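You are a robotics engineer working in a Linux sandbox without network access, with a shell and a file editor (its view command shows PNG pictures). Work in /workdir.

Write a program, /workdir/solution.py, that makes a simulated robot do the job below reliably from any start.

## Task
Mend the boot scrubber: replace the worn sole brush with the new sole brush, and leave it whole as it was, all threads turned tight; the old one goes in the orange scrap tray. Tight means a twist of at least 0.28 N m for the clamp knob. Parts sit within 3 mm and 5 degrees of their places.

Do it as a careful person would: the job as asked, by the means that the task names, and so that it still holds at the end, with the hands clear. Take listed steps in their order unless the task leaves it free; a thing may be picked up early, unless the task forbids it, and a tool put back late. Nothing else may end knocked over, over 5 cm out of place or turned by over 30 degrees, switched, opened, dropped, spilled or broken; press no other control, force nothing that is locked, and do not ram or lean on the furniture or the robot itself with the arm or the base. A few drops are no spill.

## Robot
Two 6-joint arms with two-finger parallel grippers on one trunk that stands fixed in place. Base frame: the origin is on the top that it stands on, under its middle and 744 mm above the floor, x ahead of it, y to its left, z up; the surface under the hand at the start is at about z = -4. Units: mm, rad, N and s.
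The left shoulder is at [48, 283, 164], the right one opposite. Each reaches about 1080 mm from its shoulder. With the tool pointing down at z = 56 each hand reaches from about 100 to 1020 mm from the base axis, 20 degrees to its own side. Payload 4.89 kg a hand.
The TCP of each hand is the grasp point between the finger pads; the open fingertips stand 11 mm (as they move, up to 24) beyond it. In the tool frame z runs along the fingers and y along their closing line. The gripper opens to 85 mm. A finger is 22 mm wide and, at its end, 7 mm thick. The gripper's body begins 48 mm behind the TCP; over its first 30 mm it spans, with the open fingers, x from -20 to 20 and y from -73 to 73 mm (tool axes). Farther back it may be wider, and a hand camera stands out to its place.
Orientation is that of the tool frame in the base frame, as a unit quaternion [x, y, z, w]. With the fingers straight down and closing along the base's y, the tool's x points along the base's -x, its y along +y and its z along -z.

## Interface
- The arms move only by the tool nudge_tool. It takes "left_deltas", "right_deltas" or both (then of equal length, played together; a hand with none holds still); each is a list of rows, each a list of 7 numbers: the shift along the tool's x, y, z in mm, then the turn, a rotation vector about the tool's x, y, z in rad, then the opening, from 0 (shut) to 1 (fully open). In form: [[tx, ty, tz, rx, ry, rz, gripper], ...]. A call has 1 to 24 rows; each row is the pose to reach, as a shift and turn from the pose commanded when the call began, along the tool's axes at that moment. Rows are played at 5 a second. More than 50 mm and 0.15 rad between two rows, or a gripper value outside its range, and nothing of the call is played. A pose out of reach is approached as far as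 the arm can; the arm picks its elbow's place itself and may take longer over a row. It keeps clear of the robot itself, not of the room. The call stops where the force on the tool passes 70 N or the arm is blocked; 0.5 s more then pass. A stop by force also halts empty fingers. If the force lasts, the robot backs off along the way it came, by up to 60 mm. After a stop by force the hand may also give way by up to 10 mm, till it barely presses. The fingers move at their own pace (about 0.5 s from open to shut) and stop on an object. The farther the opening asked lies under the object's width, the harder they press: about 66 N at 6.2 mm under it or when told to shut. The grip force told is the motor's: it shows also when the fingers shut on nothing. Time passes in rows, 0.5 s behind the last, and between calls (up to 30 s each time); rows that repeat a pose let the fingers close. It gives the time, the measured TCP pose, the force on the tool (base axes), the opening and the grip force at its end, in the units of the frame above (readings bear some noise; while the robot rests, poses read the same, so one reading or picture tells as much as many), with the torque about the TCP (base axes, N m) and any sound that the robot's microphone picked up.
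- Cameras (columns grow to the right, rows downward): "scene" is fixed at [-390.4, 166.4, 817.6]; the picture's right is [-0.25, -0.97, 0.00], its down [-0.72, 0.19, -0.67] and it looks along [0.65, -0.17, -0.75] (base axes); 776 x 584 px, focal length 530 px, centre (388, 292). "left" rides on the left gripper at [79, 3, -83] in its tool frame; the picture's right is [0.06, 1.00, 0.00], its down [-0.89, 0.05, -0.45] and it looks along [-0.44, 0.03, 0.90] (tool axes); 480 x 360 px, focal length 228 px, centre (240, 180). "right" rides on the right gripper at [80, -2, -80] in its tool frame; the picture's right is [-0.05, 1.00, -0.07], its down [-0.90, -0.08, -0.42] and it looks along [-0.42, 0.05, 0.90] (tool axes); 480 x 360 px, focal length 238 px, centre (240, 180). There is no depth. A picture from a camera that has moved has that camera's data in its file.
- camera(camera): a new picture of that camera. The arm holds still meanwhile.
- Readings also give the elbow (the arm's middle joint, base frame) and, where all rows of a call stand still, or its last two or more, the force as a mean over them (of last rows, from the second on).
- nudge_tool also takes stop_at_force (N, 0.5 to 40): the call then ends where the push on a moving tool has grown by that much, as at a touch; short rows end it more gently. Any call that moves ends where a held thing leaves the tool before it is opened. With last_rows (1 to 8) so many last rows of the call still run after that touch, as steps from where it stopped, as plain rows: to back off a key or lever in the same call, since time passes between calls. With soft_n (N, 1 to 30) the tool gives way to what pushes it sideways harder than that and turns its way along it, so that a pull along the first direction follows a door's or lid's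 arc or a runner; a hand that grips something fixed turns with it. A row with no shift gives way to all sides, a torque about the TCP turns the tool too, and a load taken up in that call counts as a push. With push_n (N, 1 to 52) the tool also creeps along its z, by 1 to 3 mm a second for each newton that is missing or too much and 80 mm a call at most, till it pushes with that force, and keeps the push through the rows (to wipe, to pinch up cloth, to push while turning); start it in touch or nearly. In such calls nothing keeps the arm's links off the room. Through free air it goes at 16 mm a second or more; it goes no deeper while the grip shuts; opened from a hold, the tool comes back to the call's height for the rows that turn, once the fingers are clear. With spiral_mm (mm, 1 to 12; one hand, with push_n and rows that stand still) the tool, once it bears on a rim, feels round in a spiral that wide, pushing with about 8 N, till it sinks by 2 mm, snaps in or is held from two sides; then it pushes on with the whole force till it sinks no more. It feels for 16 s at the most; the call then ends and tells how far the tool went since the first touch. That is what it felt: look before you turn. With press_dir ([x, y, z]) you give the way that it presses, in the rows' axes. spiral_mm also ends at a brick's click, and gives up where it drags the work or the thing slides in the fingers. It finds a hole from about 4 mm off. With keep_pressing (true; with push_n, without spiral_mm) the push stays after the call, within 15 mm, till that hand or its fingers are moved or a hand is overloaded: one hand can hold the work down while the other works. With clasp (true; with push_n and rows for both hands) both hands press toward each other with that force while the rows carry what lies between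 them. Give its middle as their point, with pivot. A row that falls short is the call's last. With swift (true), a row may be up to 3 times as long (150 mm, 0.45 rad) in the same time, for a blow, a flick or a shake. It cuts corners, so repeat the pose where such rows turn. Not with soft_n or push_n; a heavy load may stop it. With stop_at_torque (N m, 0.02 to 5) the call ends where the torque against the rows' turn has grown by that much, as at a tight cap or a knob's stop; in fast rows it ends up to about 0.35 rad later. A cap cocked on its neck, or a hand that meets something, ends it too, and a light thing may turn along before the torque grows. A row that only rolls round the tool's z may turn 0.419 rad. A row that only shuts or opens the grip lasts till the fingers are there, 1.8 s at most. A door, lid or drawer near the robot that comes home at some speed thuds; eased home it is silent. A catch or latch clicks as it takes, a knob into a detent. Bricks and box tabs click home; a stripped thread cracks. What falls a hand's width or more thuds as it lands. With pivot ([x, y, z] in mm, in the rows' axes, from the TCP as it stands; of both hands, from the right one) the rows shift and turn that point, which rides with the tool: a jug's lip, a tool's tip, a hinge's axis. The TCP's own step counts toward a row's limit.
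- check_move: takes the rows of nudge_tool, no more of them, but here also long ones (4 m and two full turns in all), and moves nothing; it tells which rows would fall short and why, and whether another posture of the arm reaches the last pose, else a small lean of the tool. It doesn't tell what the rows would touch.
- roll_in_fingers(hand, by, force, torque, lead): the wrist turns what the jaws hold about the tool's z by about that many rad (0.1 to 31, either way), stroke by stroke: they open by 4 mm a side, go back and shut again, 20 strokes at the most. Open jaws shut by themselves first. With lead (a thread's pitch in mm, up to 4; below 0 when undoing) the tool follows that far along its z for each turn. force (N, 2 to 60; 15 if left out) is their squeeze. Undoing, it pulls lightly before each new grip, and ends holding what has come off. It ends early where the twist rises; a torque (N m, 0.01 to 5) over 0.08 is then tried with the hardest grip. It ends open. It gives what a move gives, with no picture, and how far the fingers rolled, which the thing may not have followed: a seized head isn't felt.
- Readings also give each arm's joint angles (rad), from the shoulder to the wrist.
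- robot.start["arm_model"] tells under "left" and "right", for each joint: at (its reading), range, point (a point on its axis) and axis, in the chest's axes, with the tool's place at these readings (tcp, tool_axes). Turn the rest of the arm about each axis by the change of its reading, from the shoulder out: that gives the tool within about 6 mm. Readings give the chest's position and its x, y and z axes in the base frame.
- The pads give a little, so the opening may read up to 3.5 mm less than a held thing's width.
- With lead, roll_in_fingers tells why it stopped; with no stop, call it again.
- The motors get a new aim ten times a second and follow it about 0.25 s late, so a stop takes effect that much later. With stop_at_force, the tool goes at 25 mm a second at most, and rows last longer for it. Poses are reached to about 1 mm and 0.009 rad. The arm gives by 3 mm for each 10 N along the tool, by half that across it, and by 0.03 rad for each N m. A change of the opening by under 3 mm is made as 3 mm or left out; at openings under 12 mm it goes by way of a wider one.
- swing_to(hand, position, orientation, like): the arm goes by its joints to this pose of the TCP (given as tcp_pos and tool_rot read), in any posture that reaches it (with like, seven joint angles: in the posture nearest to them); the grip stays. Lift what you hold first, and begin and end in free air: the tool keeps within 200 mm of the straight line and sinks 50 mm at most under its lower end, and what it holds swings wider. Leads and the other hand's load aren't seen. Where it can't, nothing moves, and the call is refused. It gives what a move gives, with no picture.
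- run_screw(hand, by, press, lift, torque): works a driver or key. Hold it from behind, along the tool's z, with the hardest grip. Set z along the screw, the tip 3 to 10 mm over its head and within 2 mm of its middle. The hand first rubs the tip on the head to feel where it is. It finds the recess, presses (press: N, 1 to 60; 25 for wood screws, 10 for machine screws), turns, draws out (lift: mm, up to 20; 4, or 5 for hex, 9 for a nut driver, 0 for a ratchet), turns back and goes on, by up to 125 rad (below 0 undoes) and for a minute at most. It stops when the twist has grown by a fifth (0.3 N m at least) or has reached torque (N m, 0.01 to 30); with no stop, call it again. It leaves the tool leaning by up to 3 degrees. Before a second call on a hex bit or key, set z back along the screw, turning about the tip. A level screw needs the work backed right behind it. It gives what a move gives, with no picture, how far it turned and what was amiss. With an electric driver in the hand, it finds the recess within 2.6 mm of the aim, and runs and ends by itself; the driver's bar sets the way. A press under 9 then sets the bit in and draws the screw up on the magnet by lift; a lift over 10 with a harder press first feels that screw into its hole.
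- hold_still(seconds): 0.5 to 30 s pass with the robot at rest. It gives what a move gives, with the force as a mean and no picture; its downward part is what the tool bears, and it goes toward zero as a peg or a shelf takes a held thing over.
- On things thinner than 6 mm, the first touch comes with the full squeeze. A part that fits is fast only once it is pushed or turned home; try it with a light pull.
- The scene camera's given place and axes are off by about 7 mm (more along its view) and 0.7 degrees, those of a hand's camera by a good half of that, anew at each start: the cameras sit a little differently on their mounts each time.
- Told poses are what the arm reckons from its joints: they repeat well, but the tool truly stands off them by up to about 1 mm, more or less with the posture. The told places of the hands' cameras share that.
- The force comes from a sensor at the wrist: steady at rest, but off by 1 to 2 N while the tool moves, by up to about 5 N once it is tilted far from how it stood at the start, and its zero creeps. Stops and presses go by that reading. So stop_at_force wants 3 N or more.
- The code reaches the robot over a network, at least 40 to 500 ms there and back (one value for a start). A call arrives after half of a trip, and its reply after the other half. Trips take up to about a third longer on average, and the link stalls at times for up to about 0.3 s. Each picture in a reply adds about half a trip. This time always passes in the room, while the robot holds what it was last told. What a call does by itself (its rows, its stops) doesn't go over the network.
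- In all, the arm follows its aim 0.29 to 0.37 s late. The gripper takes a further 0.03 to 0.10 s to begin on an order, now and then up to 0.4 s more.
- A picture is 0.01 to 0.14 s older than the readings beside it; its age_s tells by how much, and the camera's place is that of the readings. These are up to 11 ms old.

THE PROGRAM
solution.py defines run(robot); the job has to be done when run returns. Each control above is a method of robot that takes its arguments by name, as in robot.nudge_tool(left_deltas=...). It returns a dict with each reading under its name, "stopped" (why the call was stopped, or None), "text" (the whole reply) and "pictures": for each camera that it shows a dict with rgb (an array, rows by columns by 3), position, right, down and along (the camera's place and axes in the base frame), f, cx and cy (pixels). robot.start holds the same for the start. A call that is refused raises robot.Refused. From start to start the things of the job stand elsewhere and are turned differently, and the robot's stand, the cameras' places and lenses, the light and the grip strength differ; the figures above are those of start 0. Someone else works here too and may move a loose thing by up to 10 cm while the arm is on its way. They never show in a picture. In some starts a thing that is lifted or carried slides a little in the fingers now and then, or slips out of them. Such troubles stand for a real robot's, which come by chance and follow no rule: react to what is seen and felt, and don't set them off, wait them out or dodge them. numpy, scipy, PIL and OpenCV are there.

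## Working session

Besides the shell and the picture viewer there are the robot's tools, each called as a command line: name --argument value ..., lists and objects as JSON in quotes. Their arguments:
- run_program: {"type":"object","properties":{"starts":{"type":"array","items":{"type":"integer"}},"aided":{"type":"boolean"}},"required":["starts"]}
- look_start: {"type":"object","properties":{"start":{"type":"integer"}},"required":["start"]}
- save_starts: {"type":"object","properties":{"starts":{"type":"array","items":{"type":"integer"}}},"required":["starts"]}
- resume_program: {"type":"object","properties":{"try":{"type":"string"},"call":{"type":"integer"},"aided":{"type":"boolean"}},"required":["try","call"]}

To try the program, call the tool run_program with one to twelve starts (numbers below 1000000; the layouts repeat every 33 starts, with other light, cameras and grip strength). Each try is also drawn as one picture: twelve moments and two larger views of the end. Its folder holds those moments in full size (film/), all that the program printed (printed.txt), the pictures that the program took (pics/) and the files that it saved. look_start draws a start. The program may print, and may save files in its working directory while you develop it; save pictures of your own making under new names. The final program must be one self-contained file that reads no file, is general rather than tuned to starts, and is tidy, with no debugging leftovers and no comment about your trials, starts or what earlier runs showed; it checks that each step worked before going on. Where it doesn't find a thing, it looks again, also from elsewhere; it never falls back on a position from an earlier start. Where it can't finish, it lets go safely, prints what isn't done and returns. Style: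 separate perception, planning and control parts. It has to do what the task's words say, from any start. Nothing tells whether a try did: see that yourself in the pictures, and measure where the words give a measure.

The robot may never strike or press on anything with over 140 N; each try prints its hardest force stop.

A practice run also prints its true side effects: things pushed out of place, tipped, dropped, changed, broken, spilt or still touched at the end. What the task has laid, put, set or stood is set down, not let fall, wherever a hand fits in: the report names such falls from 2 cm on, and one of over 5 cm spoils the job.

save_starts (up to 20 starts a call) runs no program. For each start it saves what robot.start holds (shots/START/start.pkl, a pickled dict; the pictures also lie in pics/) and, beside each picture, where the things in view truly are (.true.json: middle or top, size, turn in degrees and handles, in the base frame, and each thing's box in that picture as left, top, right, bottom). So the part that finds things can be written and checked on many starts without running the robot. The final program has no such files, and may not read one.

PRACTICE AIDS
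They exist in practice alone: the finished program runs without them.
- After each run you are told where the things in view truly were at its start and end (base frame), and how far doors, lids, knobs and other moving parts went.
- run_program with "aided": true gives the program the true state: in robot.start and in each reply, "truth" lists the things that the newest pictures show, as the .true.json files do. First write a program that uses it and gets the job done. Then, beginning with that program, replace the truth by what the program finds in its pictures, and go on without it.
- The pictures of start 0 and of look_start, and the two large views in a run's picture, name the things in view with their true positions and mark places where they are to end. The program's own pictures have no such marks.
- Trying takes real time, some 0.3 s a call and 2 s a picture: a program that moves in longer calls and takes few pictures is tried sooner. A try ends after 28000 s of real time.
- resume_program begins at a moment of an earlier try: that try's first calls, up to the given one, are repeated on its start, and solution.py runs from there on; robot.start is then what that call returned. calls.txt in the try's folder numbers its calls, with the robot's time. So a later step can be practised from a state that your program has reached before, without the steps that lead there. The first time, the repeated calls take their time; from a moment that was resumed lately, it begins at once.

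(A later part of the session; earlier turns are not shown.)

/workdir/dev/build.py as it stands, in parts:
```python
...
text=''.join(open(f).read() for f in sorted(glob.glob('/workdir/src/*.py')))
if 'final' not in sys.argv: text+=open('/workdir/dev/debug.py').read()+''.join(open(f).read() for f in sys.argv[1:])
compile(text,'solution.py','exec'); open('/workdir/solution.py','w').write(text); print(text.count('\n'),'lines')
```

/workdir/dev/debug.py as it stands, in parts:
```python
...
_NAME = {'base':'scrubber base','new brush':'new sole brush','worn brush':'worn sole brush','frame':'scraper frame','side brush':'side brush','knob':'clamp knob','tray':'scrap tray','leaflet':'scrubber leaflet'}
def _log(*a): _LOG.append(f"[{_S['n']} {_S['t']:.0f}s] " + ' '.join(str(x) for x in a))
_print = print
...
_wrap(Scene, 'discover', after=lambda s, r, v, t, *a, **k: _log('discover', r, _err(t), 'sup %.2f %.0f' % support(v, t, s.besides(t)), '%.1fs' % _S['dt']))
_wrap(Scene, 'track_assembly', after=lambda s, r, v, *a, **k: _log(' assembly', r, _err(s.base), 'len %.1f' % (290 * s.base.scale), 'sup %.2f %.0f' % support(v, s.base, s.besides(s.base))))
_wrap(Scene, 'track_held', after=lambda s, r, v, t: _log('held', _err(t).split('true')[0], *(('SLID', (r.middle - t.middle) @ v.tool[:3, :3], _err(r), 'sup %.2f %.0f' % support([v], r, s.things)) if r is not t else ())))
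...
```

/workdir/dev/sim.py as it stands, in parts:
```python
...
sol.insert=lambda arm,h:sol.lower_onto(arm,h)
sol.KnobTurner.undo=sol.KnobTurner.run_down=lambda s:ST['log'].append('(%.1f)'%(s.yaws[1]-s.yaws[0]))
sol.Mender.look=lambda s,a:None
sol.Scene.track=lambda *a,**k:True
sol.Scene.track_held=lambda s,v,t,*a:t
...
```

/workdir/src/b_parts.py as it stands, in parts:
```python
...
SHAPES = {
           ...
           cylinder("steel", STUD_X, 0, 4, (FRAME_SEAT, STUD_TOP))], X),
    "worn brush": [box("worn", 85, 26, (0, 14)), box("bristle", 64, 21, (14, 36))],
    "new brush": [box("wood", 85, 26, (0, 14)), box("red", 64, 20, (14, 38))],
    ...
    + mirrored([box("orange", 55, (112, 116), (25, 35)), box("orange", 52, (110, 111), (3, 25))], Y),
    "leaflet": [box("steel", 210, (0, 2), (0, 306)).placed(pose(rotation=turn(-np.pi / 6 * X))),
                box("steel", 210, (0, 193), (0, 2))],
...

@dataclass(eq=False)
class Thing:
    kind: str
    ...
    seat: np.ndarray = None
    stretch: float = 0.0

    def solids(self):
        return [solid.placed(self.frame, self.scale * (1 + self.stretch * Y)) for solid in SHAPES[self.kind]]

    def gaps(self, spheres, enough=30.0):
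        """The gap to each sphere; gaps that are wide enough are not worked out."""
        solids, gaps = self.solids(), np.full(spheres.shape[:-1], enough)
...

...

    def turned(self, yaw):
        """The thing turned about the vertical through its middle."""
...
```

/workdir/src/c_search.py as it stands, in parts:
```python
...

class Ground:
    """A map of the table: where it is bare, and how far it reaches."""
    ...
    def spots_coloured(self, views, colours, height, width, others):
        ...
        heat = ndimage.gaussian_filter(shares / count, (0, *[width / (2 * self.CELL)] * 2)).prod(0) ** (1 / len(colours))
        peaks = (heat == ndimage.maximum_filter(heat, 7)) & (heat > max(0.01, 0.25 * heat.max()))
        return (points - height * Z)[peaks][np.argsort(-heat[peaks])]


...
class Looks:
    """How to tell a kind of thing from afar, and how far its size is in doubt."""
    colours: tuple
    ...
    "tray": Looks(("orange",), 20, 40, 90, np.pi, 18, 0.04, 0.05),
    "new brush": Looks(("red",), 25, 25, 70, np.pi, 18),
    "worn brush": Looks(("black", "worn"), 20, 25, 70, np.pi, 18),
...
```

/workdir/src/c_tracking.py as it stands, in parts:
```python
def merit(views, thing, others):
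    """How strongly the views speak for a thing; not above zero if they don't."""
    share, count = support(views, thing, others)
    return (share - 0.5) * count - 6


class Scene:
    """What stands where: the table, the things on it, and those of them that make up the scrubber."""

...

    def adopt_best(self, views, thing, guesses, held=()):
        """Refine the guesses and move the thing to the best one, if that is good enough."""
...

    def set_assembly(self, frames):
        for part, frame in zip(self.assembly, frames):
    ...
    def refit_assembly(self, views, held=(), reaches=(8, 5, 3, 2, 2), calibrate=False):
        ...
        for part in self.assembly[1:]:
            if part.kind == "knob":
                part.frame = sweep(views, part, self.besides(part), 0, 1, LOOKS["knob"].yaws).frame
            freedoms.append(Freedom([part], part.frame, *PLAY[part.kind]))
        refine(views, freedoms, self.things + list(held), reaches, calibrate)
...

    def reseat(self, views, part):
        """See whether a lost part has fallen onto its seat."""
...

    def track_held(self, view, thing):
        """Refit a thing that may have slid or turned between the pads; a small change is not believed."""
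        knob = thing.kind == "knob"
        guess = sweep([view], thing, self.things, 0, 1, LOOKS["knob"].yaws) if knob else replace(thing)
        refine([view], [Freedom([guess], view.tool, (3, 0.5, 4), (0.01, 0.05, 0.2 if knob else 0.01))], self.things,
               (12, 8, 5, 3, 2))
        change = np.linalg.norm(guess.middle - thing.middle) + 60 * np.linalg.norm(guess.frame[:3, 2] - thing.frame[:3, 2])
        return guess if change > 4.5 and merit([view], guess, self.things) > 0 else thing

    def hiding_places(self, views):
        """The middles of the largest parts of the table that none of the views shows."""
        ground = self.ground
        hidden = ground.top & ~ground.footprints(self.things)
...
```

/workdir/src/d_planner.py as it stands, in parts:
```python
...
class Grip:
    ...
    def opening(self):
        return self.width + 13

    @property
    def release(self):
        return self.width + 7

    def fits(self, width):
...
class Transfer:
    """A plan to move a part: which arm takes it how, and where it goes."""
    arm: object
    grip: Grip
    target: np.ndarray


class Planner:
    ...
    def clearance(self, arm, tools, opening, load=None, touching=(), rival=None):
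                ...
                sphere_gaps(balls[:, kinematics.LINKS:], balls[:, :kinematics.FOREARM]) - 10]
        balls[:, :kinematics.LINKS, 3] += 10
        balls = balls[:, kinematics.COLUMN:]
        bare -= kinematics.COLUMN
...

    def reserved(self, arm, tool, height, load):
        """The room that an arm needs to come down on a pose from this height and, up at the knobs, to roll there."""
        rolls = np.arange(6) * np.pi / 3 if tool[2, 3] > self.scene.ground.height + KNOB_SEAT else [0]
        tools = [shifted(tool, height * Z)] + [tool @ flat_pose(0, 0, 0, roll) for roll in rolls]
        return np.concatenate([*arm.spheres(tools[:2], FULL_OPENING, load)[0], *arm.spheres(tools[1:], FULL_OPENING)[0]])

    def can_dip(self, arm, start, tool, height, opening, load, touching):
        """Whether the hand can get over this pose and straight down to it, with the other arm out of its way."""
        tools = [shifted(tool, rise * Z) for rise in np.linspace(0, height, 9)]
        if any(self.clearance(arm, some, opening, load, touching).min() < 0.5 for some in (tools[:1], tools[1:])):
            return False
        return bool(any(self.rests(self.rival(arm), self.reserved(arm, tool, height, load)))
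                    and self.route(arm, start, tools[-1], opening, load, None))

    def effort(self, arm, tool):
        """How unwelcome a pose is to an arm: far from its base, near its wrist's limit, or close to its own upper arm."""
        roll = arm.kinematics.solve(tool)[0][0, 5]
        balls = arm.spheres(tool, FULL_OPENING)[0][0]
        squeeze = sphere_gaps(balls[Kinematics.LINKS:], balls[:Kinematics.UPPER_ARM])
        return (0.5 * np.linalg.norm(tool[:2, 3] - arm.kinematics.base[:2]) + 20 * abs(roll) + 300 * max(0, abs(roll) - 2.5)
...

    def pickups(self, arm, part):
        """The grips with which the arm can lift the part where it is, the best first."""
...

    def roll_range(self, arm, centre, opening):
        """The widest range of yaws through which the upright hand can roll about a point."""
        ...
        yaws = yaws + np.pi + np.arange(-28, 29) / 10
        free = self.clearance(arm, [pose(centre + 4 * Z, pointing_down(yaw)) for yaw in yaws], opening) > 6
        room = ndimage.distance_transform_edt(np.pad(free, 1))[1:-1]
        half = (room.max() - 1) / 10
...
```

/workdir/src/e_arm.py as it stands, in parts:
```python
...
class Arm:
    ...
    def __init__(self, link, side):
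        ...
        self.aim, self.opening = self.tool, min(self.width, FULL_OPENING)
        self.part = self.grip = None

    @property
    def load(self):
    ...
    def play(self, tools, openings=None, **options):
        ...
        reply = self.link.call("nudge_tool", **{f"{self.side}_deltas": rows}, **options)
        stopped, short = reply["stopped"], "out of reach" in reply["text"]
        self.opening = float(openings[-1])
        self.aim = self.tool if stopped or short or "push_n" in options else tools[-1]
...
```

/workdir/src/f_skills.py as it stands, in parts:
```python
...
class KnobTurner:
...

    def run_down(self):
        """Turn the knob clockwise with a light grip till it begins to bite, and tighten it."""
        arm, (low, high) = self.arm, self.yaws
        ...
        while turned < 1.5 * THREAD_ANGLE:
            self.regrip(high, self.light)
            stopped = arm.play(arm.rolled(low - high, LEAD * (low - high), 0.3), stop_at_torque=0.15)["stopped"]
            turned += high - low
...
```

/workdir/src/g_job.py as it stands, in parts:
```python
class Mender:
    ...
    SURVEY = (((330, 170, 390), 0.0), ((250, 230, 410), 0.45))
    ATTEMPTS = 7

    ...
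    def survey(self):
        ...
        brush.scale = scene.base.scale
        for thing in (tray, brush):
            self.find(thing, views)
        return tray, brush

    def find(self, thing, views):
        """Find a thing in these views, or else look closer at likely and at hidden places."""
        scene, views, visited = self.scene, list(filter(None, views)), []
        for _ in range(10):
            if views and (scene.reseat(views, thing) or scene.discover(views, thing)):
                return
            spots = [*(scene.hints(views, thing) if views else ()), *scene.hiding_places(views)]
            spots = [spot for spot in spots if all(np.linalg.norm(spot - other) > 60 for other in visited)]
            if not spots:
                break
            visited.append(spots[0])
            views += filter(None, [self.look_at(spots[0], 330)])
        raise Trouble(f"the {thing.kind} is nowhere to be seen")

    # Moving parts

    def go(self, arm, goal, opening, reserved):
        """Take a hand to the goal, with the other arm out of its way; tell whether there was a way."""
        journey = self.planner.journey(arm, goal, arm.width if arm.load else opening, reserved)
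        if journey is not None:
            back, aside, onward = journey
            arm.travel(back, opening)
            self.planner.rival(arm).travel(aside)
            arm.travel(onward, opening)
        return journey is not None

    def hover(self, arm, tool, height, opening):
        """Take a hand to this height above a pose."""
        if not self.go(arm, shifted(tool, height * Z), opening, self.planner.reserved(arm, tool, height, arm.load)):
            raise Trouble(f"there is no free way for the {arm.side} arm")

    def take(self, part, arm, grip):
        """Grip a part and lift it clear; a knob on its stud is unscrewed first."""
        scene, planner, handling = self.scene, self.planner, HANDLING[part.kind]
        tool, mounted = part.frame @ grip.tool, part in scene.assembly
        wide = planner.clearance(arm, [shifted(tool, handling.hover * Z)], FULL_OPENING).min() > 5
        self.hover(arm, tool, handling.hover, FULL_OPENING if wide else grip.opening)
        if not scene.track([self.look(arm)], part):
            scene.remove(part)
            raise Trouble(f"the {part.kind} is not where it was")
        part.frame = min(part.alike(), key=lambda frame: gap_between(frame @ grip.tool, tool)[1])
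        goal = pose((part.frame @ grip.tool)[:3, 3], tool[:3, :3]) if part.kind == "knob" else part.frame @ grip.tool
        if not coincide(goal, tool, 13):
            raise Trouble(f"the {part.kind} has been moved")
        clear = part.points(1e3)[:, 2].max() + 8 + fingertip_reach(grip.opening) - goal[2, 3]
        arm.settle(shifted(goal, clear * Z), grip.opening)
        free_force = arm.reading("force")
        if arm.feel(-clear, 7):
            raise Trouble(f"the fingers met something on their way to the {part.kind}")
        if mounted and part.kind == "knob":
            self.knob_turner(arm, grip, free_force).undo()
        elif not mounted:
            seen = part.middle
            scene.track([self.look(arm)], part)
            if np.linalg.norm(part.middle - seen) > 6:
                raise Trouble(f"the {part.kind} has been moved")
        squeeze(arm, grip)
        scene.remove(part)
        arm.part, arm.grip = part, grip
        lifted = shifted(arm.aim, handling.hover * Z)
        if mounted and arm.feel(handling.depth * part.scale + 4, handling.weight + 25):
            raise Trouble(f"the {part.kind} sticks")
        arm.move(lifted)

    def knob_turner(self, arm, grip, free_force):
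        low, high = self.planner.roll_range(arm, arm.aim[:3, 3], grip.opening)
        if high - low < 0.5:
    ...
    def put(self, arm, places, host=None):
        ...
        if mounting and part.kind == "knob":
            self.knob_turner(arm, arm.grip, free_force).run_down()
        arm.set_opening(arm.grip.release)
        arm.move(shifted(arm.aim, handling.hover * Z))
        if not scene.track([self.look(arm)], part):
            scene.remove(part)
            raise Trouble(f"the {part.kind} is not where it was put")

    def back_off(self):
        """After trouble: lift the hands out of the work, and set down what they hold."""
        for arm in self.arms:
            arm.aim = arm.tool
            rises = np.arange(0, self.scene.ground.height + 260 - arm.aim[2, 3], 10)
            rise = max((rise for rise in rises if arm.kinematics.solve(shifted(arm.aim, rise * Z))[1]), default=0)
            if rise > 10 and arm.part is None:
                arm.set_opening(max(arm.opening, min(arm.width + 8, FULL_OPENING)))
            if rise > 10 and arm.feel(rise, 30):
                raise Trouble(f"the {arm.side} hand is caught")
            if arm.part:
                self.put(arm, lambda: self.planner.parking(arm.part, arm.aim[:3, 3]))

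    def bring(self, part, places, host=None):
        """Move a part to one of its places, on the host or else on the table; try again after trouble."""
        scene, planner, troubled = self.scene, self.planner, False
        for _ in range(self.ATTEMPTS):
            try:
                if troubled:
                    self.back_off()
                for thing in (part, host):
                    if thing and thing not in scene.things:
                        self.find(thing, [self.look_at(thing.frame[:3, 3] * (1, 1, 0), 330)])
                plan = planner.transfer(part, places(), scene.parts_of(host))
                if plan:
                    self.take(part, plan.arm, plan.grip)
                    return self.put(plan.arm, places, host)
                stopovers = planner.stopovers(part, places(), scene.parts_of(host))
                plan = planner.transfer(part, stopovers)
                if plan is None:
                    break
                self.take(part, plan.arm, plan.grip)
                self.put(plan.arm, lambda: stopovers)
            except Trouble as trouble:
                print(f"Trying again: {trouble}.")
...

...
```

View /workdir/view/a.png

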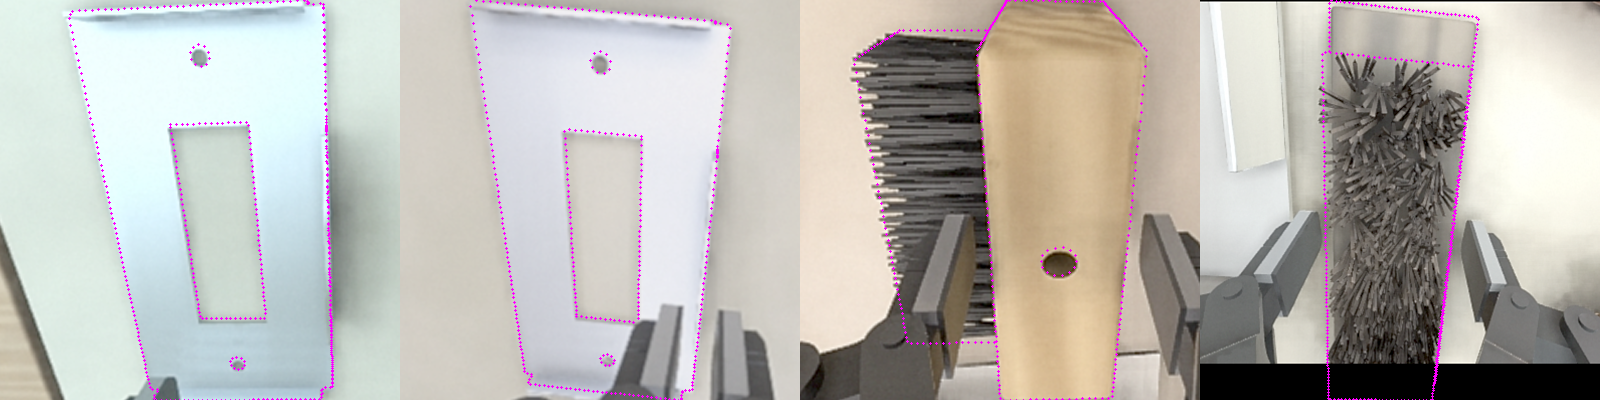

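```bash
cd /workdir && cp -r src src_027 && python3 - <<'E'
import sys; sys.path.insert(0,'dev')
from ed import *
between('b_parts.py','    "worn brush": [box','    "leaflet": [','''    "worn brush": [box("worn", 85, 25.7, (0, 14.3)), box("bristle", 64, 23, (14.3, 31))],
    "new brush": [box("wood", 85, 26, (0, 14.3)), box("red", 61, 18.5, (14.3, 38))],
    "frame": [box("steel", 65, (-70.2, -67), (3, 34))] + mirrored([box("steel", 68, (24.6, 70.2), (0, 3))], Y) + mirrored(
        [box("steel", (68, 128), 70.2, (0, 3)), box("steel", (125, 128), 61, (3, 23)),
         cylinder("black", STUD_X, 0, 4.3, (-0.05, 3.05))], X),
    "side brush": [box("wood", 19, 60, (0, 80)), box("bristle", (19, 54.5), 53.5, (30, 62)),
                   cylinder("black", 0, 0, 4.2, (-0.05, 80.05))],
    "knob": [cylinder("grey", 0, 0, 16.4, (9, 24)), cylinder("brass", 0, 0, 12, (0, 9)),
             cylinder("black", 0, 0, 3.7, (-0.05, 24.05))]
    + [cylinder("grey", 13.4 * np.cos(angle), 13.4 * np.sin(angle), 6, (9, 24)) for angle in np.arange(6) * np.pi / 3],
    "tray": [box("orange", 52, 111.5, (0, 4))]
    + mirrored([box("orange", (50, 55), 111, (26, 36)), box("orange", (50, 52), 111.5, (3, 26))], X)
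    + mirrored([box("orange", 50, (109.5, 116), (26, 36)), box("orange", 52, (109.5, 111.5), (3, 26))], Y),
''')
sub('b_parts.py','''    def turned(self''','''    def like(self, frame):
        """Of those poses, the one that is turned most like this frame."""
        return min(self.alike(), key=lambda own: gap_between(own, frame)[1])

    def turned(self''')

# ---------------- search
sub('c_search.py','''class Ground:''','''def fitted(views, thing, others, doubt=0, reaches=(10, 7, 5, 3, 2), rise=0, tilt=0):
    """A refitted copy of a thing, after its merit less the doubt.  It keeps its height and tilt unless these are left free."""
    guess, looks = replace(thing), LOOKS[thing.kind]
    pivot = flat_pose(*guess.middle[:2], guess.frame[2, 3], yaw_of(guess.frame))
    refine(views, [Freedom([guess], pivot, (20, 20, rise), (tilt, tilt, 0.2), looks.size, looks.stretch)], others, reaches)
    return merit(views, guess, others) - doubt, guess


def peaks_of(heat, points, count):
    peaks = (heat == ndimage.maximum_filter(heat, 7)) & (heat > max(0.01, 0.25 * heat.max()))
    return points[peaks][np.argsort(-heat[peaks])][:count]


def lumps(views, looks, foot, others):
    """Points over the surroundings of a foot point where all views show a colour that no known thing accounts for."""
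    steps = np.arange(-160, 161, 8)
    points = foot + np.stack([grid(steps, steps, z) for z in np.arange(8, 150, 8)], 2)
    colours = [COLOUR_INDEX[colour] for colour in looks.colours]
    solids = [solid for other in others for solid in other.solids()]
    akin = [replace(solid, half=solid.half + 4) for other in others for solid in other.solids()
            if other.kind in ("mast", "leaflet") or KINSHIP[COLOUR_INDEX[solid.colour], colours].any()]
    logs = np.zeros(points.shape[:-1])
    for view in views:
        telling = view.sees(points, solids) & (cast(akin, view.eye, unit(points - view.eye))[1] < 0)
        logs += np.log(np.where(telling, view.read(view.shares[colours].max(0), view.project(points)), 0.15) + 0.01)
    return peaks_of(ndimage.gaussian_filter(np.exp(logs / len(views)) - 0.15, looks.width / 12, mode="nearest"), points, 2)


class Ground:''','''        peaks = (heat == ndimage.maximum_filter(heat, 7)) & (heat > max(0.01, 0.25 * heat.max()))
        return (points - height * Z)[peaks][np.argsort(-heat[peaks])]
''','''        return peaks_of(heat, points - height * Z, 3)
''','''    """How to tell a kind of thing from afar, and how far its size is in doubt."""''','''    """How to tell a kind of thing from afar, how far its size is in doubt, and how it may have tipped over."""''',
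'''    stretch: float = 0.0

    @property
    def yaws(self):
        return np.arange(self.turns) * self.period / self.turns
''','''    stretch: float = 0.0
    tips: tuple = ()

    @property
    def yaws(self):
        return (np.arange(self.turns) / self.turns - 0.5) * self.period
''')
between('c_search.py','    "new brush": Looks','}\n','''    "new brush": Looks(("red",), 25, 25, 70, np.pi, 18, tips=(1.7 * X, -1.7 * X, np.pi * X, 0.3 * Y, -0.3 * Y)),
    "worn brush": Looks(("black", "worn"), 20, 25, 70, np.pi, 18, tips=(1.7 * X, -1.7 * X, np.pi * X, 0.3 * Y, -0.3 * Y)),
    "frame": Looks(("steel",), 3, 40, 110, np.pi, 18, tips=(0.4 * X, -0.4 * X, 0.3 * Y, -0.3 * Y)),
    "side brush": Looks(("wood",), 40, 25, 45, 2 * np.pi, 30, tips=(0.7 * Y, *(np.pi / 2 * np.array([X, -X, Y, -Y, 2 * Y])))),
    "knob": Looks(("grey",), 18, 12, 25, np.pi / 3, 4, tips=(np.pi * X, *(turn(k * np.pi / 3 * Z) @ X * np.pi / 2 for k in range(6)))),
''')
sub('c_perception.py','''@dataclass
class Freedom:''','''def merit(views, thing, others):
    """How strongly the views speak for a thing; not above zero if they don't."""
    share, count = support(views, thing, others)
    return (share - 0.5) * count - 6


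@dataclass
class Freedom:''')

# ---------------- tracking
between('c_tracking.py','def merit(','class Scene','')
between('c_tracking.py','    def adopt_best(','    def set_assembly(','''    def adopt(self, thing, fits):
        """Move a thing to the best of the fits, if that is good enough."""
        evidence, best = max(fits, key=lambda fit: fit[0], default=(0, None))
        if evidence > 0:
            thing.scale, thing.stretch = best.scale, best.stretch
            self.add(thing, best.like(thing.frame), self.is_seated(best))
        return evidence > 0

    def is_seated(self, part):
        if part.seat is None:
            return False
        seat = self.seat_of(part)
        (x, y, z), spin = step_between(seat, part.like(seat))
        if part.kind == "knob":
            return np.hypot(x, y) < 5 and z < THREAD_LENGTH + 6 and tilt_of(part.frame) < 0.3
        return np.linalg.norm((x, y, z)) < 6 and np.linalg.norm(spin) < 0.09

    def hints(self, views, thing):
        looks = LOOKS[thing.kind]
        return self.ground.spots_coloured(views, looks.colours, looks.height, looks.width, self.besides(thing))

    def discover(self, views, thing):
        """Look all over the table for a thing that stands upright."""
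        looks, others, fits = LOOKS[thing.kind], self.besides(thing), []
        for spot in self.hints(views, thing):
            yaws = looks.yaws
            if thing.kind in ("leaflet", "scrubber"):
                yaws = yaws[np.sin(yaws - np.arctan2(spot[1], spot[0])) < 0]
            fits.append(fitted(views, sweep(views, thing.laid(spot, np.eye(3)), others, looks.radius, looks.step, yaws), others))
        return self.adopt(thing, fits)

    def identify(self, views, thing, foot):
        """Look about a point of the table for a thing, however it may have come to rest."""
        looks, fits = LOOKS[thing.kind], []
        others = [other for other in self.besides(thing) if other.gaps(np.append(foot, 250)[None]) < 0]
        if thing.seat is not None:
            knob = thing.kind == "knob"
            seated = sweep(views, thing.at(self.seat_of(thing)), others, 0, 1, looks.yaws if knob else [0])
            fits.append(fitted(views, seated, others, -4, (6, 4, 2, 2), rise=5 * knob))
        for lump, tip in itertools.product(lumps(views, looks, foot, others), (0 * Z, *looks.tips)):
            laid = thing.laid(np.append(lump[:2], foot[2]), turn(yaw_of(thing.frame) * Z) @ turn(tip))
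            height = (lump - laid.middle)[2]
            for rise in (0, height)[:1 + (height > 8)]:
                guess = sweep(views, laid.at(shifted(laid.frame, rise * Z)), [], looks.radius, looks.step, looks.yaws)
                fits.append(fitted(views, guess, others, 6, (14, 10, 7, 5, 3, 2), rise=20, tilt=0.3))
                if not rise and not tip.any():
                    fits.append(fitted(views, guess, others))
        return self.adopt(thing, fits)

    def track(self, views, thing, held=()):
        """Look for a thing where it was last seen, and round about."""
        if thing in self.assembly:
            return self.track_assembly(views, held)
        looks, others = LOOKS[thing.kind], self.besides(thing) + list(held)
        moved = sweep(views, thing, others, 110, looks.step, looks.yaws)
        fits = [fitted(views, thing, others, 0, (3, 2, 2)), fitted(views, thing, others, 3), fitted(views, moved, others, 10)]
        return self.adopt(thing, fits) or support(views, thing, others)[0] > 0.4

''')
between('c_tracking.py','    def reseat(','    def hiding_places(','''    def track_held(self, view, thing):
        """Refit a thing that may have slid or turned between the pads; a small change is not believed."""
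        knob = thing.kind == "knob"
        guess = sweep([view], thing, self.things, 0, 1, LOOKS["knob"].yaws if knob else [0])
        play = ((0, 0, 5), (0, 0, 0.2)) if knob else ((3, 0.5, 4), (0.01, 0.05, 0.01))
        refine([view], [Freedom([guess], view.tool, *play)], self.things, (12, 8, 5, 3, 2))
        change = np.linalg.norm(guess.middle - thing.middle) + 60 * np.linalg.norm(guess.frame[:3, 2] - thing.frame[:3, 2])
        if change < 4.5 or merit([view], guess, self.things) < 0:
            return thing
        return thing.at(shifted(thing.frame, guess.middle - thing.middle)) if knob else guess

''')

# ---------------- planner
sub('d_planner.py','''@dataclass
class Transfer:''','''# The slabs of each part that the pads can pinch, each with the index of the axis across which.
SOLE_SLABS = [(box("wood", 70, 26, (0, 14)), 1), (box("wood", 40, 19, (0, 39)), 2)]
SLABS = {
    "worn brush": SOLE_SLABS,
    "new brush": SOLE_SLABS,
    "frame": [(SHAPES["frame"][0], 1)],
    "side brush": [(box("wood", 19, 55, (62, 80)), 0), (box("wood", 19, 55, (0, 30)), 0),
                   (SHAPES["side brush"][0], 2), (SHAPES["side brush"][1], 2)],
    "knob": [(box("grey", 4, 19.5, (9, 24)).placed(flat_pose(0, 0, 0, yaw)), 1) for yaw in np.arange(6) * np.pi / 6],
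}


def any_grips(thing):
    """The ways to pinch a part from any side but below, for when it lies awkwardly."""
    pad = grid(np.arange(-10, 11, 2), np.arange(-28, 5, 2), 0).reshape(-1, 3)[:, [0, 2, 1]]
    middle, upward, grips = thing.at(np.eye(4)).middle, thing.frame[2, :3], []
    for (slab, axis), angle, sign in itertools.product(SLABS[thing.kind], np.arange(24) * np.pi / 12, (1, -1)):
        slab = slab.placed(np.eye(4), thing.scale)
        across, first, second = np.roll(np.eye(3), -axis, 0)
        along, width = np.cos(angle) * first + np.sin(angle) * second, 2 * slab.half[axis]
        axes = np.column_stack([np.cross(sign * across, along), sign * across, along])
        lean = np.arccos(np.clip(-upward @ slab.frame[:3, :3] @ along, -1, 1))
        if lean > 1.2 or width > FULL_OPENING - 6:
            continue
        for u, v in itertools.product(np.linspace(-1, 1, 5), repeat=2):
            touch = slab.frame @ pose((u * first + v * second) * slab.half, axes)
            contact = apply(touch, pad)[slab.distance(apply(touch, pad)) < 0]
            if len(contact) > 20:
                lever = np.abs(np.cross(contact.mean(0) - middle, [Z, upward]) @ touch[:3, 1]).max()
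                tool = touch @ pose((5 - fingertip_reach(width)) * Z)
                grips.append(Grip(tool, width, 5 * lever + 300 * lean + 5000 / len(contact) + 10 * max(0, width - 60)))
    return grips


def way_out(tool):
    """The steepest way for open fingers to leave what is between them."""
    return unit(Z - tool[2, 1] * tool[:3, 1])


def thinned(options, count):
    """The first few options and ever fewer of the later ones."""
    return [options[k - 1] for k in np.unique(np.geomspace(1, len(options) + 1, count).astype(int))[:-1]]


@dataclass
class Transfer:''',
'''    """A plan to move a part: which arm takes it how, and where it goes."""
    arm: object
    grip: Grip
    target: np.ndarray
''','''    """A plan to move a part: which arm takes it how, and to which of the targets it goes."""
    arm: object
    grip: Grip
    target: np.ndarray
    targets: list
''','        return self.width + 13\n','        return min(self.width + 13, FULL_OPENING)\n','        return self.width + 7\n','        return min(self.width + 7, FULL_OPENING)\n')
between('d_planner.py','    def reserved(','    def effort(','''    def reserved(self, arm, tool, height, load):
        """The room that an arm needs to come down on a pose from this height and, up at the knobs, to roll there."""
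        rolls = np.arange(6) * np.pi / 3 if tool[2, 3] > self.scene.ground.height + KNOB_SEAT else [0]
        tools = [shifted(tool, height * Z)] + [tool @ flat_pose(0, 0, 0, roll) for roll in rolls]
        return np.concatenate([*arm.spheres(tools[:2], FULL_OPENING, load)[0], *arm.spheres(tools[1:], FULL_OPENING)[0]])

    def can_dip(self, arm, start, part, grip, touching, laden):
        """Whether the hand can get to its grip on the part and away again, laden one way and empty the other."""
        tool, load, rises = part.frame @ grip.tool, part.at(inverse(grip.tool)), np.linspace(0, HANDLING[part.kind].hover, 9)
        full, empty = ([shifted(tool, rise * way) for rise in rises] for way in (Z, way_out(tool)))
        opening = grip.release if laden else grip.opening
        with self.scene.without([part]):
            if self.clearance(arm, full, grip.width, load, [part, *touching]).min() < 0.5:
                return False
        return bool(self.clearance(arm, empty, opening).min() > 0.5
                    and any(self.rests(self.rival(arm), self.reserved(arm, tool, rises[-1], load)))
                    and self.route(arm, start, (full if laden else empty)[-1], opening, load if laden else None, None))

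''')
between('d_planner.py','    def pickups(','    def roll_range(','''    def pickups(self, arm, part, grips):
        """Of these grips, some with which the arm can lift the part where it is, the best first."""
        touching = self.scene.assembly if part in self.scene.assembly else self.scene.things[1:]
        free = []
        for opening in {grip.opening for grip in grips}:
            some = [grip for grip in grips if grip.opening == opening]
            free += itertools.compress(some, self.clearance(arm, [part.frame @ grip.tool for grip in some], opening) > 0.5)
        free.sort(key=lambda grip: grip.cost + self.effort(arm, part.frame @ grip.tool))
        return (grip for grip in thinned(free, 60) if self.can_dip(arm, arm.aim, part, grip, touching, laden=False))

    def delivery(self, arm, start, part, grip, targets, touching):
        """The first of the targets to which the arm can bring the part with this grip."""
        with self.scene.without([part]):
            free = self.clearance(arm, [target @ grip.tool for target in targets], grip.release) > 0.5
            return next((target for target in itertools.compress(targets, free)
                         if self.can_dip(arm, start, part.at(target), grip, touching, laden=True)), None)

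    def transfer(self, part, targets, touching=(), grips=None):
        """The easiest way to move the part to one of the targets; None if there is none."""
        options = []
        for arm in self.arms if targets else ():
            for grip in self.pickups(arm, part, grips_of(part) if grips is None else grips):
                start = shifted(part.frame @ grip.tool, HANDLING[part.kind].hover * Z)
                target = self.delivery(arm, start, part, grip, targets, touching)
                if target is not None:
                    cost = grip.cost + sum(self.effort(arm, frame @ grip.tool) for frame in (part.frame, target))
                    options.append((cost + gap_between(part.frame, target)[0], Transfer(arm, grip, target, targets)))
                    break
        return min(options, key=lambda option: option[0])[1] if options else None

    def parking(self, part, near, tip=0 * Z):
        """Poses on the bare table with room around them, the best first."""
        ground = self.scene.ground
        taken = self.scene.besides(part) + [other.at(frame) for other, frame in self.booked.items() if other is not part]
        spaces = ground.room(~ground.footprints(taken)), ground.room(ground.top)
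        spots = ground.points[::5, ::5][ground.bare[::5, ::5]]
        options = []
        for yaw in np.arange(12) * np.pi / 6:
            laid = part.laid(np.zeros(3), turn(yaw * Z) @ turn(tip))
            cells = ground.cells(spots[:, None] + laid.points(30))
            bare, (apart, inland) = ground.bare[cells].mean(1), (space[cells].min(1) for space in spaces)
            costs = np.linalg.norm(spots - near, axis=1) + 9 * np.maximum(80 - apart, 0) + 4 * np.maximum(70 - inland, 0)
            costs += 25 * gap_between(laid.frame, part.frame)[1] + 1500 * (1 - bare) + np.maximum(200 - spots[:, 0], 0)
            options += [(costs[k], shifted(laid.frame, spots[k])) for k in np.flatnonzero((apart > 12) & (bare > 0.6) & (inland > 15))]
        return [frame for _, frame in thinned(sorted(options, key=lambda option: option[0]), 150)]

    def book_parking(self, parts):
        """Keep room for a stack of parts, given from the bottom up, so that the upper ones leave some for the lower."""
        for index, part in enumerate(parts):
            with self.scene.without(parts[index + 1:]):
                plan = self.transfer(part, self.parking(part, part.frame[:3, 3]))
            if plan:
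                self.booked[part] = plan.target

    def stopovers(self, part, targets, touching):
        """Some upright poses on the table from which the part could be moved on to a target."""
        with self.scene.without([part]):
            return [frame for frame in thinned(self.parking(part, part.frame[:3, 3]), 40)
                    if self.transfer(part.at(frame), targets, touching)]

    def detour(self, part, targets, touching):
        """A move with any grip to a stopover; failing that, one that leaves the part as nearly upright as can be."""
        grips, tilt, upward = any_grips(part), tilt_of(part.frame), part.frame[2, :3]
        axis = unit(np.cross(upward, Z)) if tilt < 2.8 else np.eye(3)[SHAPES[part.kind][0].half.argmax()]
        for left in np.arange(0, max(tilt - 0.8, 0.1), 0.17):
            laid = part.laid(np.zeros(3), turn(left * axis)).frame
            usable = [grip for grip in grips if (laid @ grip.tool)[2, 2] < -0.3 and
                      (apply(laid @ grip.tool, hand_spheres(grip.release)[:, :3])[:, 2] - hand_spheres(grip.release)[:, 3]).min() > 0.5]
            if usable:
                places = self.parking(part, part.frame[:3, 3], left * axis) if tilt > 0.3 else self.stopovers(part, targets, touching)
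                plan = self.transfer(part, places, grips=usable)
                if plan:
                    return plan
        return None

''')
sub('d_planner.py','''        free = self.clearance(arm, [pose(centre + 4 * Z, pointing_down(yaw)) for yaw in yaws], opening) > 6
''','''        with self.scene.without(self.scene.assembly):
            free = self.clearance(arm, [pose(centre, pointing_down(yaw)) for yaw in yaws], opening) > 6
''','''        balls[:, :kinematics.LINKS, 3] += 10
''','''        gaps += [np.linalg.norm((np.array(tools) - tool) * (60, 60, 60, 1), axis=(1, 2)) - 20 for tool in arm.refused]
        balls[:, :kinematics.LINKS, 3] += 10
''')

# ---------------- arm
sub('e_arm.py','''        self.part = self.grip = None
''','''        self.part = self.grip = None
        self.refused = []
''','''        stopped, short = reply["stopped"], "out of reach" in reply["text"]
''','''        stopped = reply["stopped"]
        short = "out of reach" in reply["text"] and not stopped and not coincide(self.tool, tools[-1], 3)
        self.refused += tools[-1:] * short
''')

# ---------------- job
between('g_job.py','''        for thing in (tray, brush):
            self.find''','    # Moving parts','''        for thing in (tray, brush):
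            if not scene.discover(views, thing):
                self.find(thing, views)
        return tray, brush

    def look_around(self, spot):
        """Views of a spot from three sides."""
        views = (self.look_at(spot + 40 * Z, 270, yaws=side + np.array([0, -0.5, 0.5])) for side in (0, 2.1, -2.1))
        return list(filter(None, views))

    def find(self, thing, views, spots=()):
        """Look closely for a thing at these spots, then where its colours show, then where no view has reached."""
        scene, views, examined, visited = self.scene, list(views), [], []
        scene.remove(thing)

        def first_new(candidates, done):
            return [spot for spot in candidates if all(np.linalg.norm(spot - other) > 80 for other in done)][:1]

        for _ in range(12):
            likely = first_new([*spots, *scene.hints(views, thing)], examined)
            if likely:
                examined += likely
                close = self.look_around(likely[0])
                if close and scene.identify(close, thing, likely[0]):
                    return
                views += close
            else:
                hidden = first_new(scene.hiding_places(views), visited)
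                if not hidden:
                    break
                visited += hidden
                views += filter(None, [self.look_at(hidden[0], 330)])
        raise Trouble(f"the {thing.kind} is nowhere to be seen")

    def find_again(self, thing):
        self.find(thing, [], [np.append(thing.middle[:2], self.scene.ground.height)])

''')
between('g_job.py','    def hover(','    def knob_turner(','''    def hover(self, arm, tool, height, opening):
        """Take a hand to this height above a pose."""
        goal = shifted(tool, height * (Z if arm.part else way_out(tool)))
        if not self.go(arm, goal, opening, self.planner.reserved(arm, tool, height, arm.load)):
            raise Trouble(f"there is no free way for the {arm.side} arm")

    def reach_for(self, part, arm, grip):
        """Bring the open fingers round a part, looking at it on the way; return the force felt in free air."""
        scene, height = self.scene, HANDLING[part.kind].hover
        planned, tool = part.frame, part.frame @ grip.tool
        way = way_out(tool)
        wide = self.planner.clearance(arm, [shifted(tool, height * way)], FULL_OPENING).min() > 5
        self.hover(arm, tool, height, FULL_OPENING if wide else grip.opening)
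        if not scene.track([self.look(arm)], part):
            raise Trouble(f"the {part.kind} is not where it was")
        part.frame, seen = part.like(planned), part.middle
        goal = shifted(tool, seen - part.at(planned).middle) if part.kind == "knob" else part.frame @ grip.tool
        if not coincide(goal, tool, 13):
            raise Trouble(f"the {part.kind} has been moved")
        clear = ((part.points(1e3) - goal[:3, 3]) @ way).max() + 8 + fingertip_reach(grip.opening)
        arm.settle(shifted(goal, clear * way), grip.opening)
        free_force = arm.reading("force")
        if arm.move(goal, stride=5, stop_at_force=7):
            raise Trouble(f"the fingers met something on their way to the {part.kind}")
        if part not in scene.assembly and scene.track([self.look(arm)], part) and np.linalg.norm(part.middle - seen) > 8:
            raise Trouble(f"the {part.kind} has been moved")
        return free_force

    def take(self, part, arm, grip):
        """Grip a part and lift it clear; a knob on its stud is unscrewed first."""
        scene, handling = self.scene, HANDLING[part.kind]
        free_force = self.reach_for(part, arm, grip)
        if part in scene.assembly and part.kind == "knob":
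            self.knob_turner(arm, grip, free_force).undo()
        squeeze(arm, grip)
        scene.remove(part)
        arm.part, arm.grip = part, grip
        lifted = shifted(arm.aim, handling.hover * Z)
        on_table = part.frame[2, 3] < scene.ground.height + 4 and tilt_of(part.frame) < 0.05
        if not on_table and arm.feel(handling.depth * part.scale + 4, handling.weight + 25):
            raise Trouble(f"the {part.kind} sticks")
        arm.move(lifted)

''')
sub('g_job.py','''            if part.kind == "knob":
                target = flat_pose(*target[:3, 3], yaw_of(carried.frame))
''','','''        arm.move(shifted(arm.aim, handling.hover * Z))
        if not scene.track([self.look(arm)], part):
            scene.remove(part)
            raise Trouble(f"the {part.kind} is not where it was put")
''','''        arm.move(shifted(arm.aim, handling.hover * way_out(arm.aim)))
        if tilt_of(target) > 0.1 or not scene.track([self.look(arm)], part) or np.linalg.norm(part.middle - part.at(target).middle) > 15:
            raise Trouble(f"the {part.kind} has not stayed as it was put")
''','''            self.knob_turner(arm, arm.grip, free_force).run_down()
''','''            grip = grips_of(part)[0]
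            self.knob_turner(arm, grip, free_force).run_down((arm.grip.tool - grip.tool)[2, 3])
''')
sub('f_skills.py','''    def run_down(self):
        """Turn the knob clockwise with a light grip till it begins to bite, and tighten it."""''','''    def run_down(self, sink):
        """Take the knob deeper by the sink, turn it clockwise with a light grip till it begins to bite, and tighten it."""''','''            self.regrip(high, self.light)
            stopped''','''            self.regrip(high, self.light, 0 if turned else sink)
            stopped''')
between('g_job.py','    def back_off(','    def park(','''    def back_off(self):
        """After trouble: lift the hands out of the work, and set down what they hold."""
        for arm in self.arms:
            arm.aim = arm.tool
            way = Z if arm.part else way_out(arm.aim)
            rises = np.arange(0, min(self.scene.ground.height + 260 - arm.aim[2, 3], 140), 10)
            rise = max((rise for rise in rises if arm.kinematics.solve(shifted(arm.aim, rise * way))[1]), default=0)
            if rise > 10 and arm.part is None:
                arm.set_opening(max(arm.opening, min(arm.width + 8, FULL_OPENING)))
            if rise > 10 and arm.move(shifted(arm.aim, rise * way), stride=5, stop_at_force=30):
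                raise Trouble(f"the {arm.side} hand is caught")
            if arm.part:
                self.put(arm, lambda: self.planner.parking(arm.part, arm.aim[:3, 3]))

    def bring(self, part, places, host=None):
        """Move a part to one of its places, on the host or else on the table; try again after trouble."""
        scene, planner, troubled = self.scene, self.planner, False
        for _ in range(self.ATTEMPTS):
            try:
                if troubled:
                    self.back_off()
                    self.find_again(part)
                    if host and host not in scene.things:
                        self.find_again(host)
                troubled = False
                plan = planner.transfer(part, places(), scene.parts_of(host))
                if plan:
                    self.take(part, plan.arm, plan.grip)
                    return self.put(plan.arm, places, host)
                plan = planner.detour(part, places(), scene.parts_of(host))
                if plan is None:
                    raise Trouble(f"neither hand can take the {part.kind}")
                self.take(part, plan.arm, plan.grip)
                self.put(plan.arm, lambda: plan.targets)
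            except Trouble as trouble:
                print(f"Trying again: {trouble}.")
                troubled = True
        raise Trouble(f"the {part.kind} could not be moved to its place")

''')
sub('g_job.py','ATTEMPTS = 7','ATTEMPTS = 9')
sub('/workdir/dev/debug.py',"_wrap(Scene, 'track_assembly'","""_wrap(Scene, 'identify', after=lambda s, r, v, t, *a, **k: _log('identify', r, len(v), 'seated' * (t in s.assembly), _err(t), 'sup %.2f %.0f' % support(v, t, s.besides(t)), '%.1fs' % _S['dt']))
_wrap(Planner, 'stopovers', before=lambda *a: _S.update(quiet=True), after=lambda s, r, *a: (_S.update(quiet=False), _log('stopovers', len(r))))
_wrap(Planner, 'detour', after=lambda s, r, p, *a: _log('DETOUR', p.kind, r and 'left %.0f' % np.degrees(tilt_of(r.target)), '%.1fs' % _S['dt']))
_wrap(Scene, 'track_assembly'""","def _log(*a): _LOG.append(","def _log(*a): _S.get('quiet') or _LOG.append(")
sub('/workdir/dev/sim.py',"sol.KnobTurner.run_down=lambda s:","sol.KnobTurner.run_down=lambda s,*a:","sol.Mender.look=lambda s,a:None","sol.Mender.look=lambda s,a:None\nsol.Mender.find_again=lambda s,t:tilt_of(t.frame)<0.6 and t not in s.scene.assembly and s.scene.add(t,t.laid(np.append(t.middle[:2],s.scene.ground.height),turn(yaw_of(t.frame)*Z)).frame)")
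E
python3 dev/build.py && python3 dev/smoke.py && (timeout 550 python3 dev/sim.py 023_start0 023_start14 023_start25 023_start12 023_start8 027_start10 > /tmp/s1 2>&1 & timeout 550 python3 dev/sim.py 023_start3 023_start4 023_start19 023_start22 023_start24 023_start29 > /tmp/s2 2>&1; wait; tail -n 8 /tmp/s1 /tmp/s2)
```

```text
1860 lines
['mast', 'leaflet', 'base', 'worn brush', 'frame', 'side brush', 'side brush', 'knob', 'knob']
==> /tmp/s1 <==
023_start0 OK   679 rows 13s kn:r (5.6) kn:r (5.6) si:r si:l fr:r wo:l ne:r100 fr:r si:l100 si:r kn:r (5.6) kn:r (5.6)
023_start14 OK   692 rows 19s kn:r (5.6) kn:r (5.6) si:r si:l fr:l wo:r ne:r fr:l si:r si:r kn:r (5.6) kn:r (5.6)
023_start25 OK   681 rows 14s kn:r (5.6) kn:r (5.6) si:r si:l fr:r wo:l ne:r fr:r si:l si:r kn:r (5.6) kn:r (5.6)
023_start12 OK   735 rows 15s kn:r (5.6) kn:l (5.6) si:r si:r fr:l wo:l ne:r fr:l si:r si:r kn:l (5.6) kn:r (5.6)
023_start8 OK   676 rows 18s kn:r (5.6) kn:l (5.6) si:r si:l fr:l wo:l ne:l fr:l si:l si:r kn:l (5.6) kn:r (5.6)
027_start10 OK   652 rows 9s kn:r (5.6) kn:l (5.6) si:r si:r fr:l wo:r ne:l200 fr:l si:r si:r kn:l (5.6) kn:r (5.6)

==> /tmp/s2 <==
023_start3 OK   772 rows 23s kn:r (5.6) kn:l (5.6) si:r si:l fr:l96 wo:l ne:l fr:l96 si:l si:r kn:l (5.6) kn:r (5.6)
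023_start4 OK   703 rows 12s kn:r (5.6) kn:l (5.6) si:r si:l fr:r96 wo:l ne:r fr:r96 si:l si:r kn:l (5.6) kn:r (5.6)
023_start19 OK   878 rows 14s kn:r (5.6) kn:r (5.6) si:l si:l fr:r96 wo:l ne:l fr:r96 si:l si:l kn:r (5.6) kn:r (5.6)
023_start22 OK   758 rows 19s kn:r (5.6) kn:l (5.6) si:r si:l fr:r wo:r ne:r100 fr:r si:l si:r kn:l (5.6) kn:r (5.6)
023_start24 OK   809 rows 11s kn:r (5.6) kn:l (5.6) si:l si:l fr:r wo:l ne:r fr:r si:l si:r kn:l (5.6) kn:r (5.6)
023_start29 OK   755 rows 11s kn:r (5.6) kn:l (5.6) si:r si:l fr:r96 wo:l ne:r fr:r96 si:l si:r kn:l (5.6) kn:r (5.6)
```

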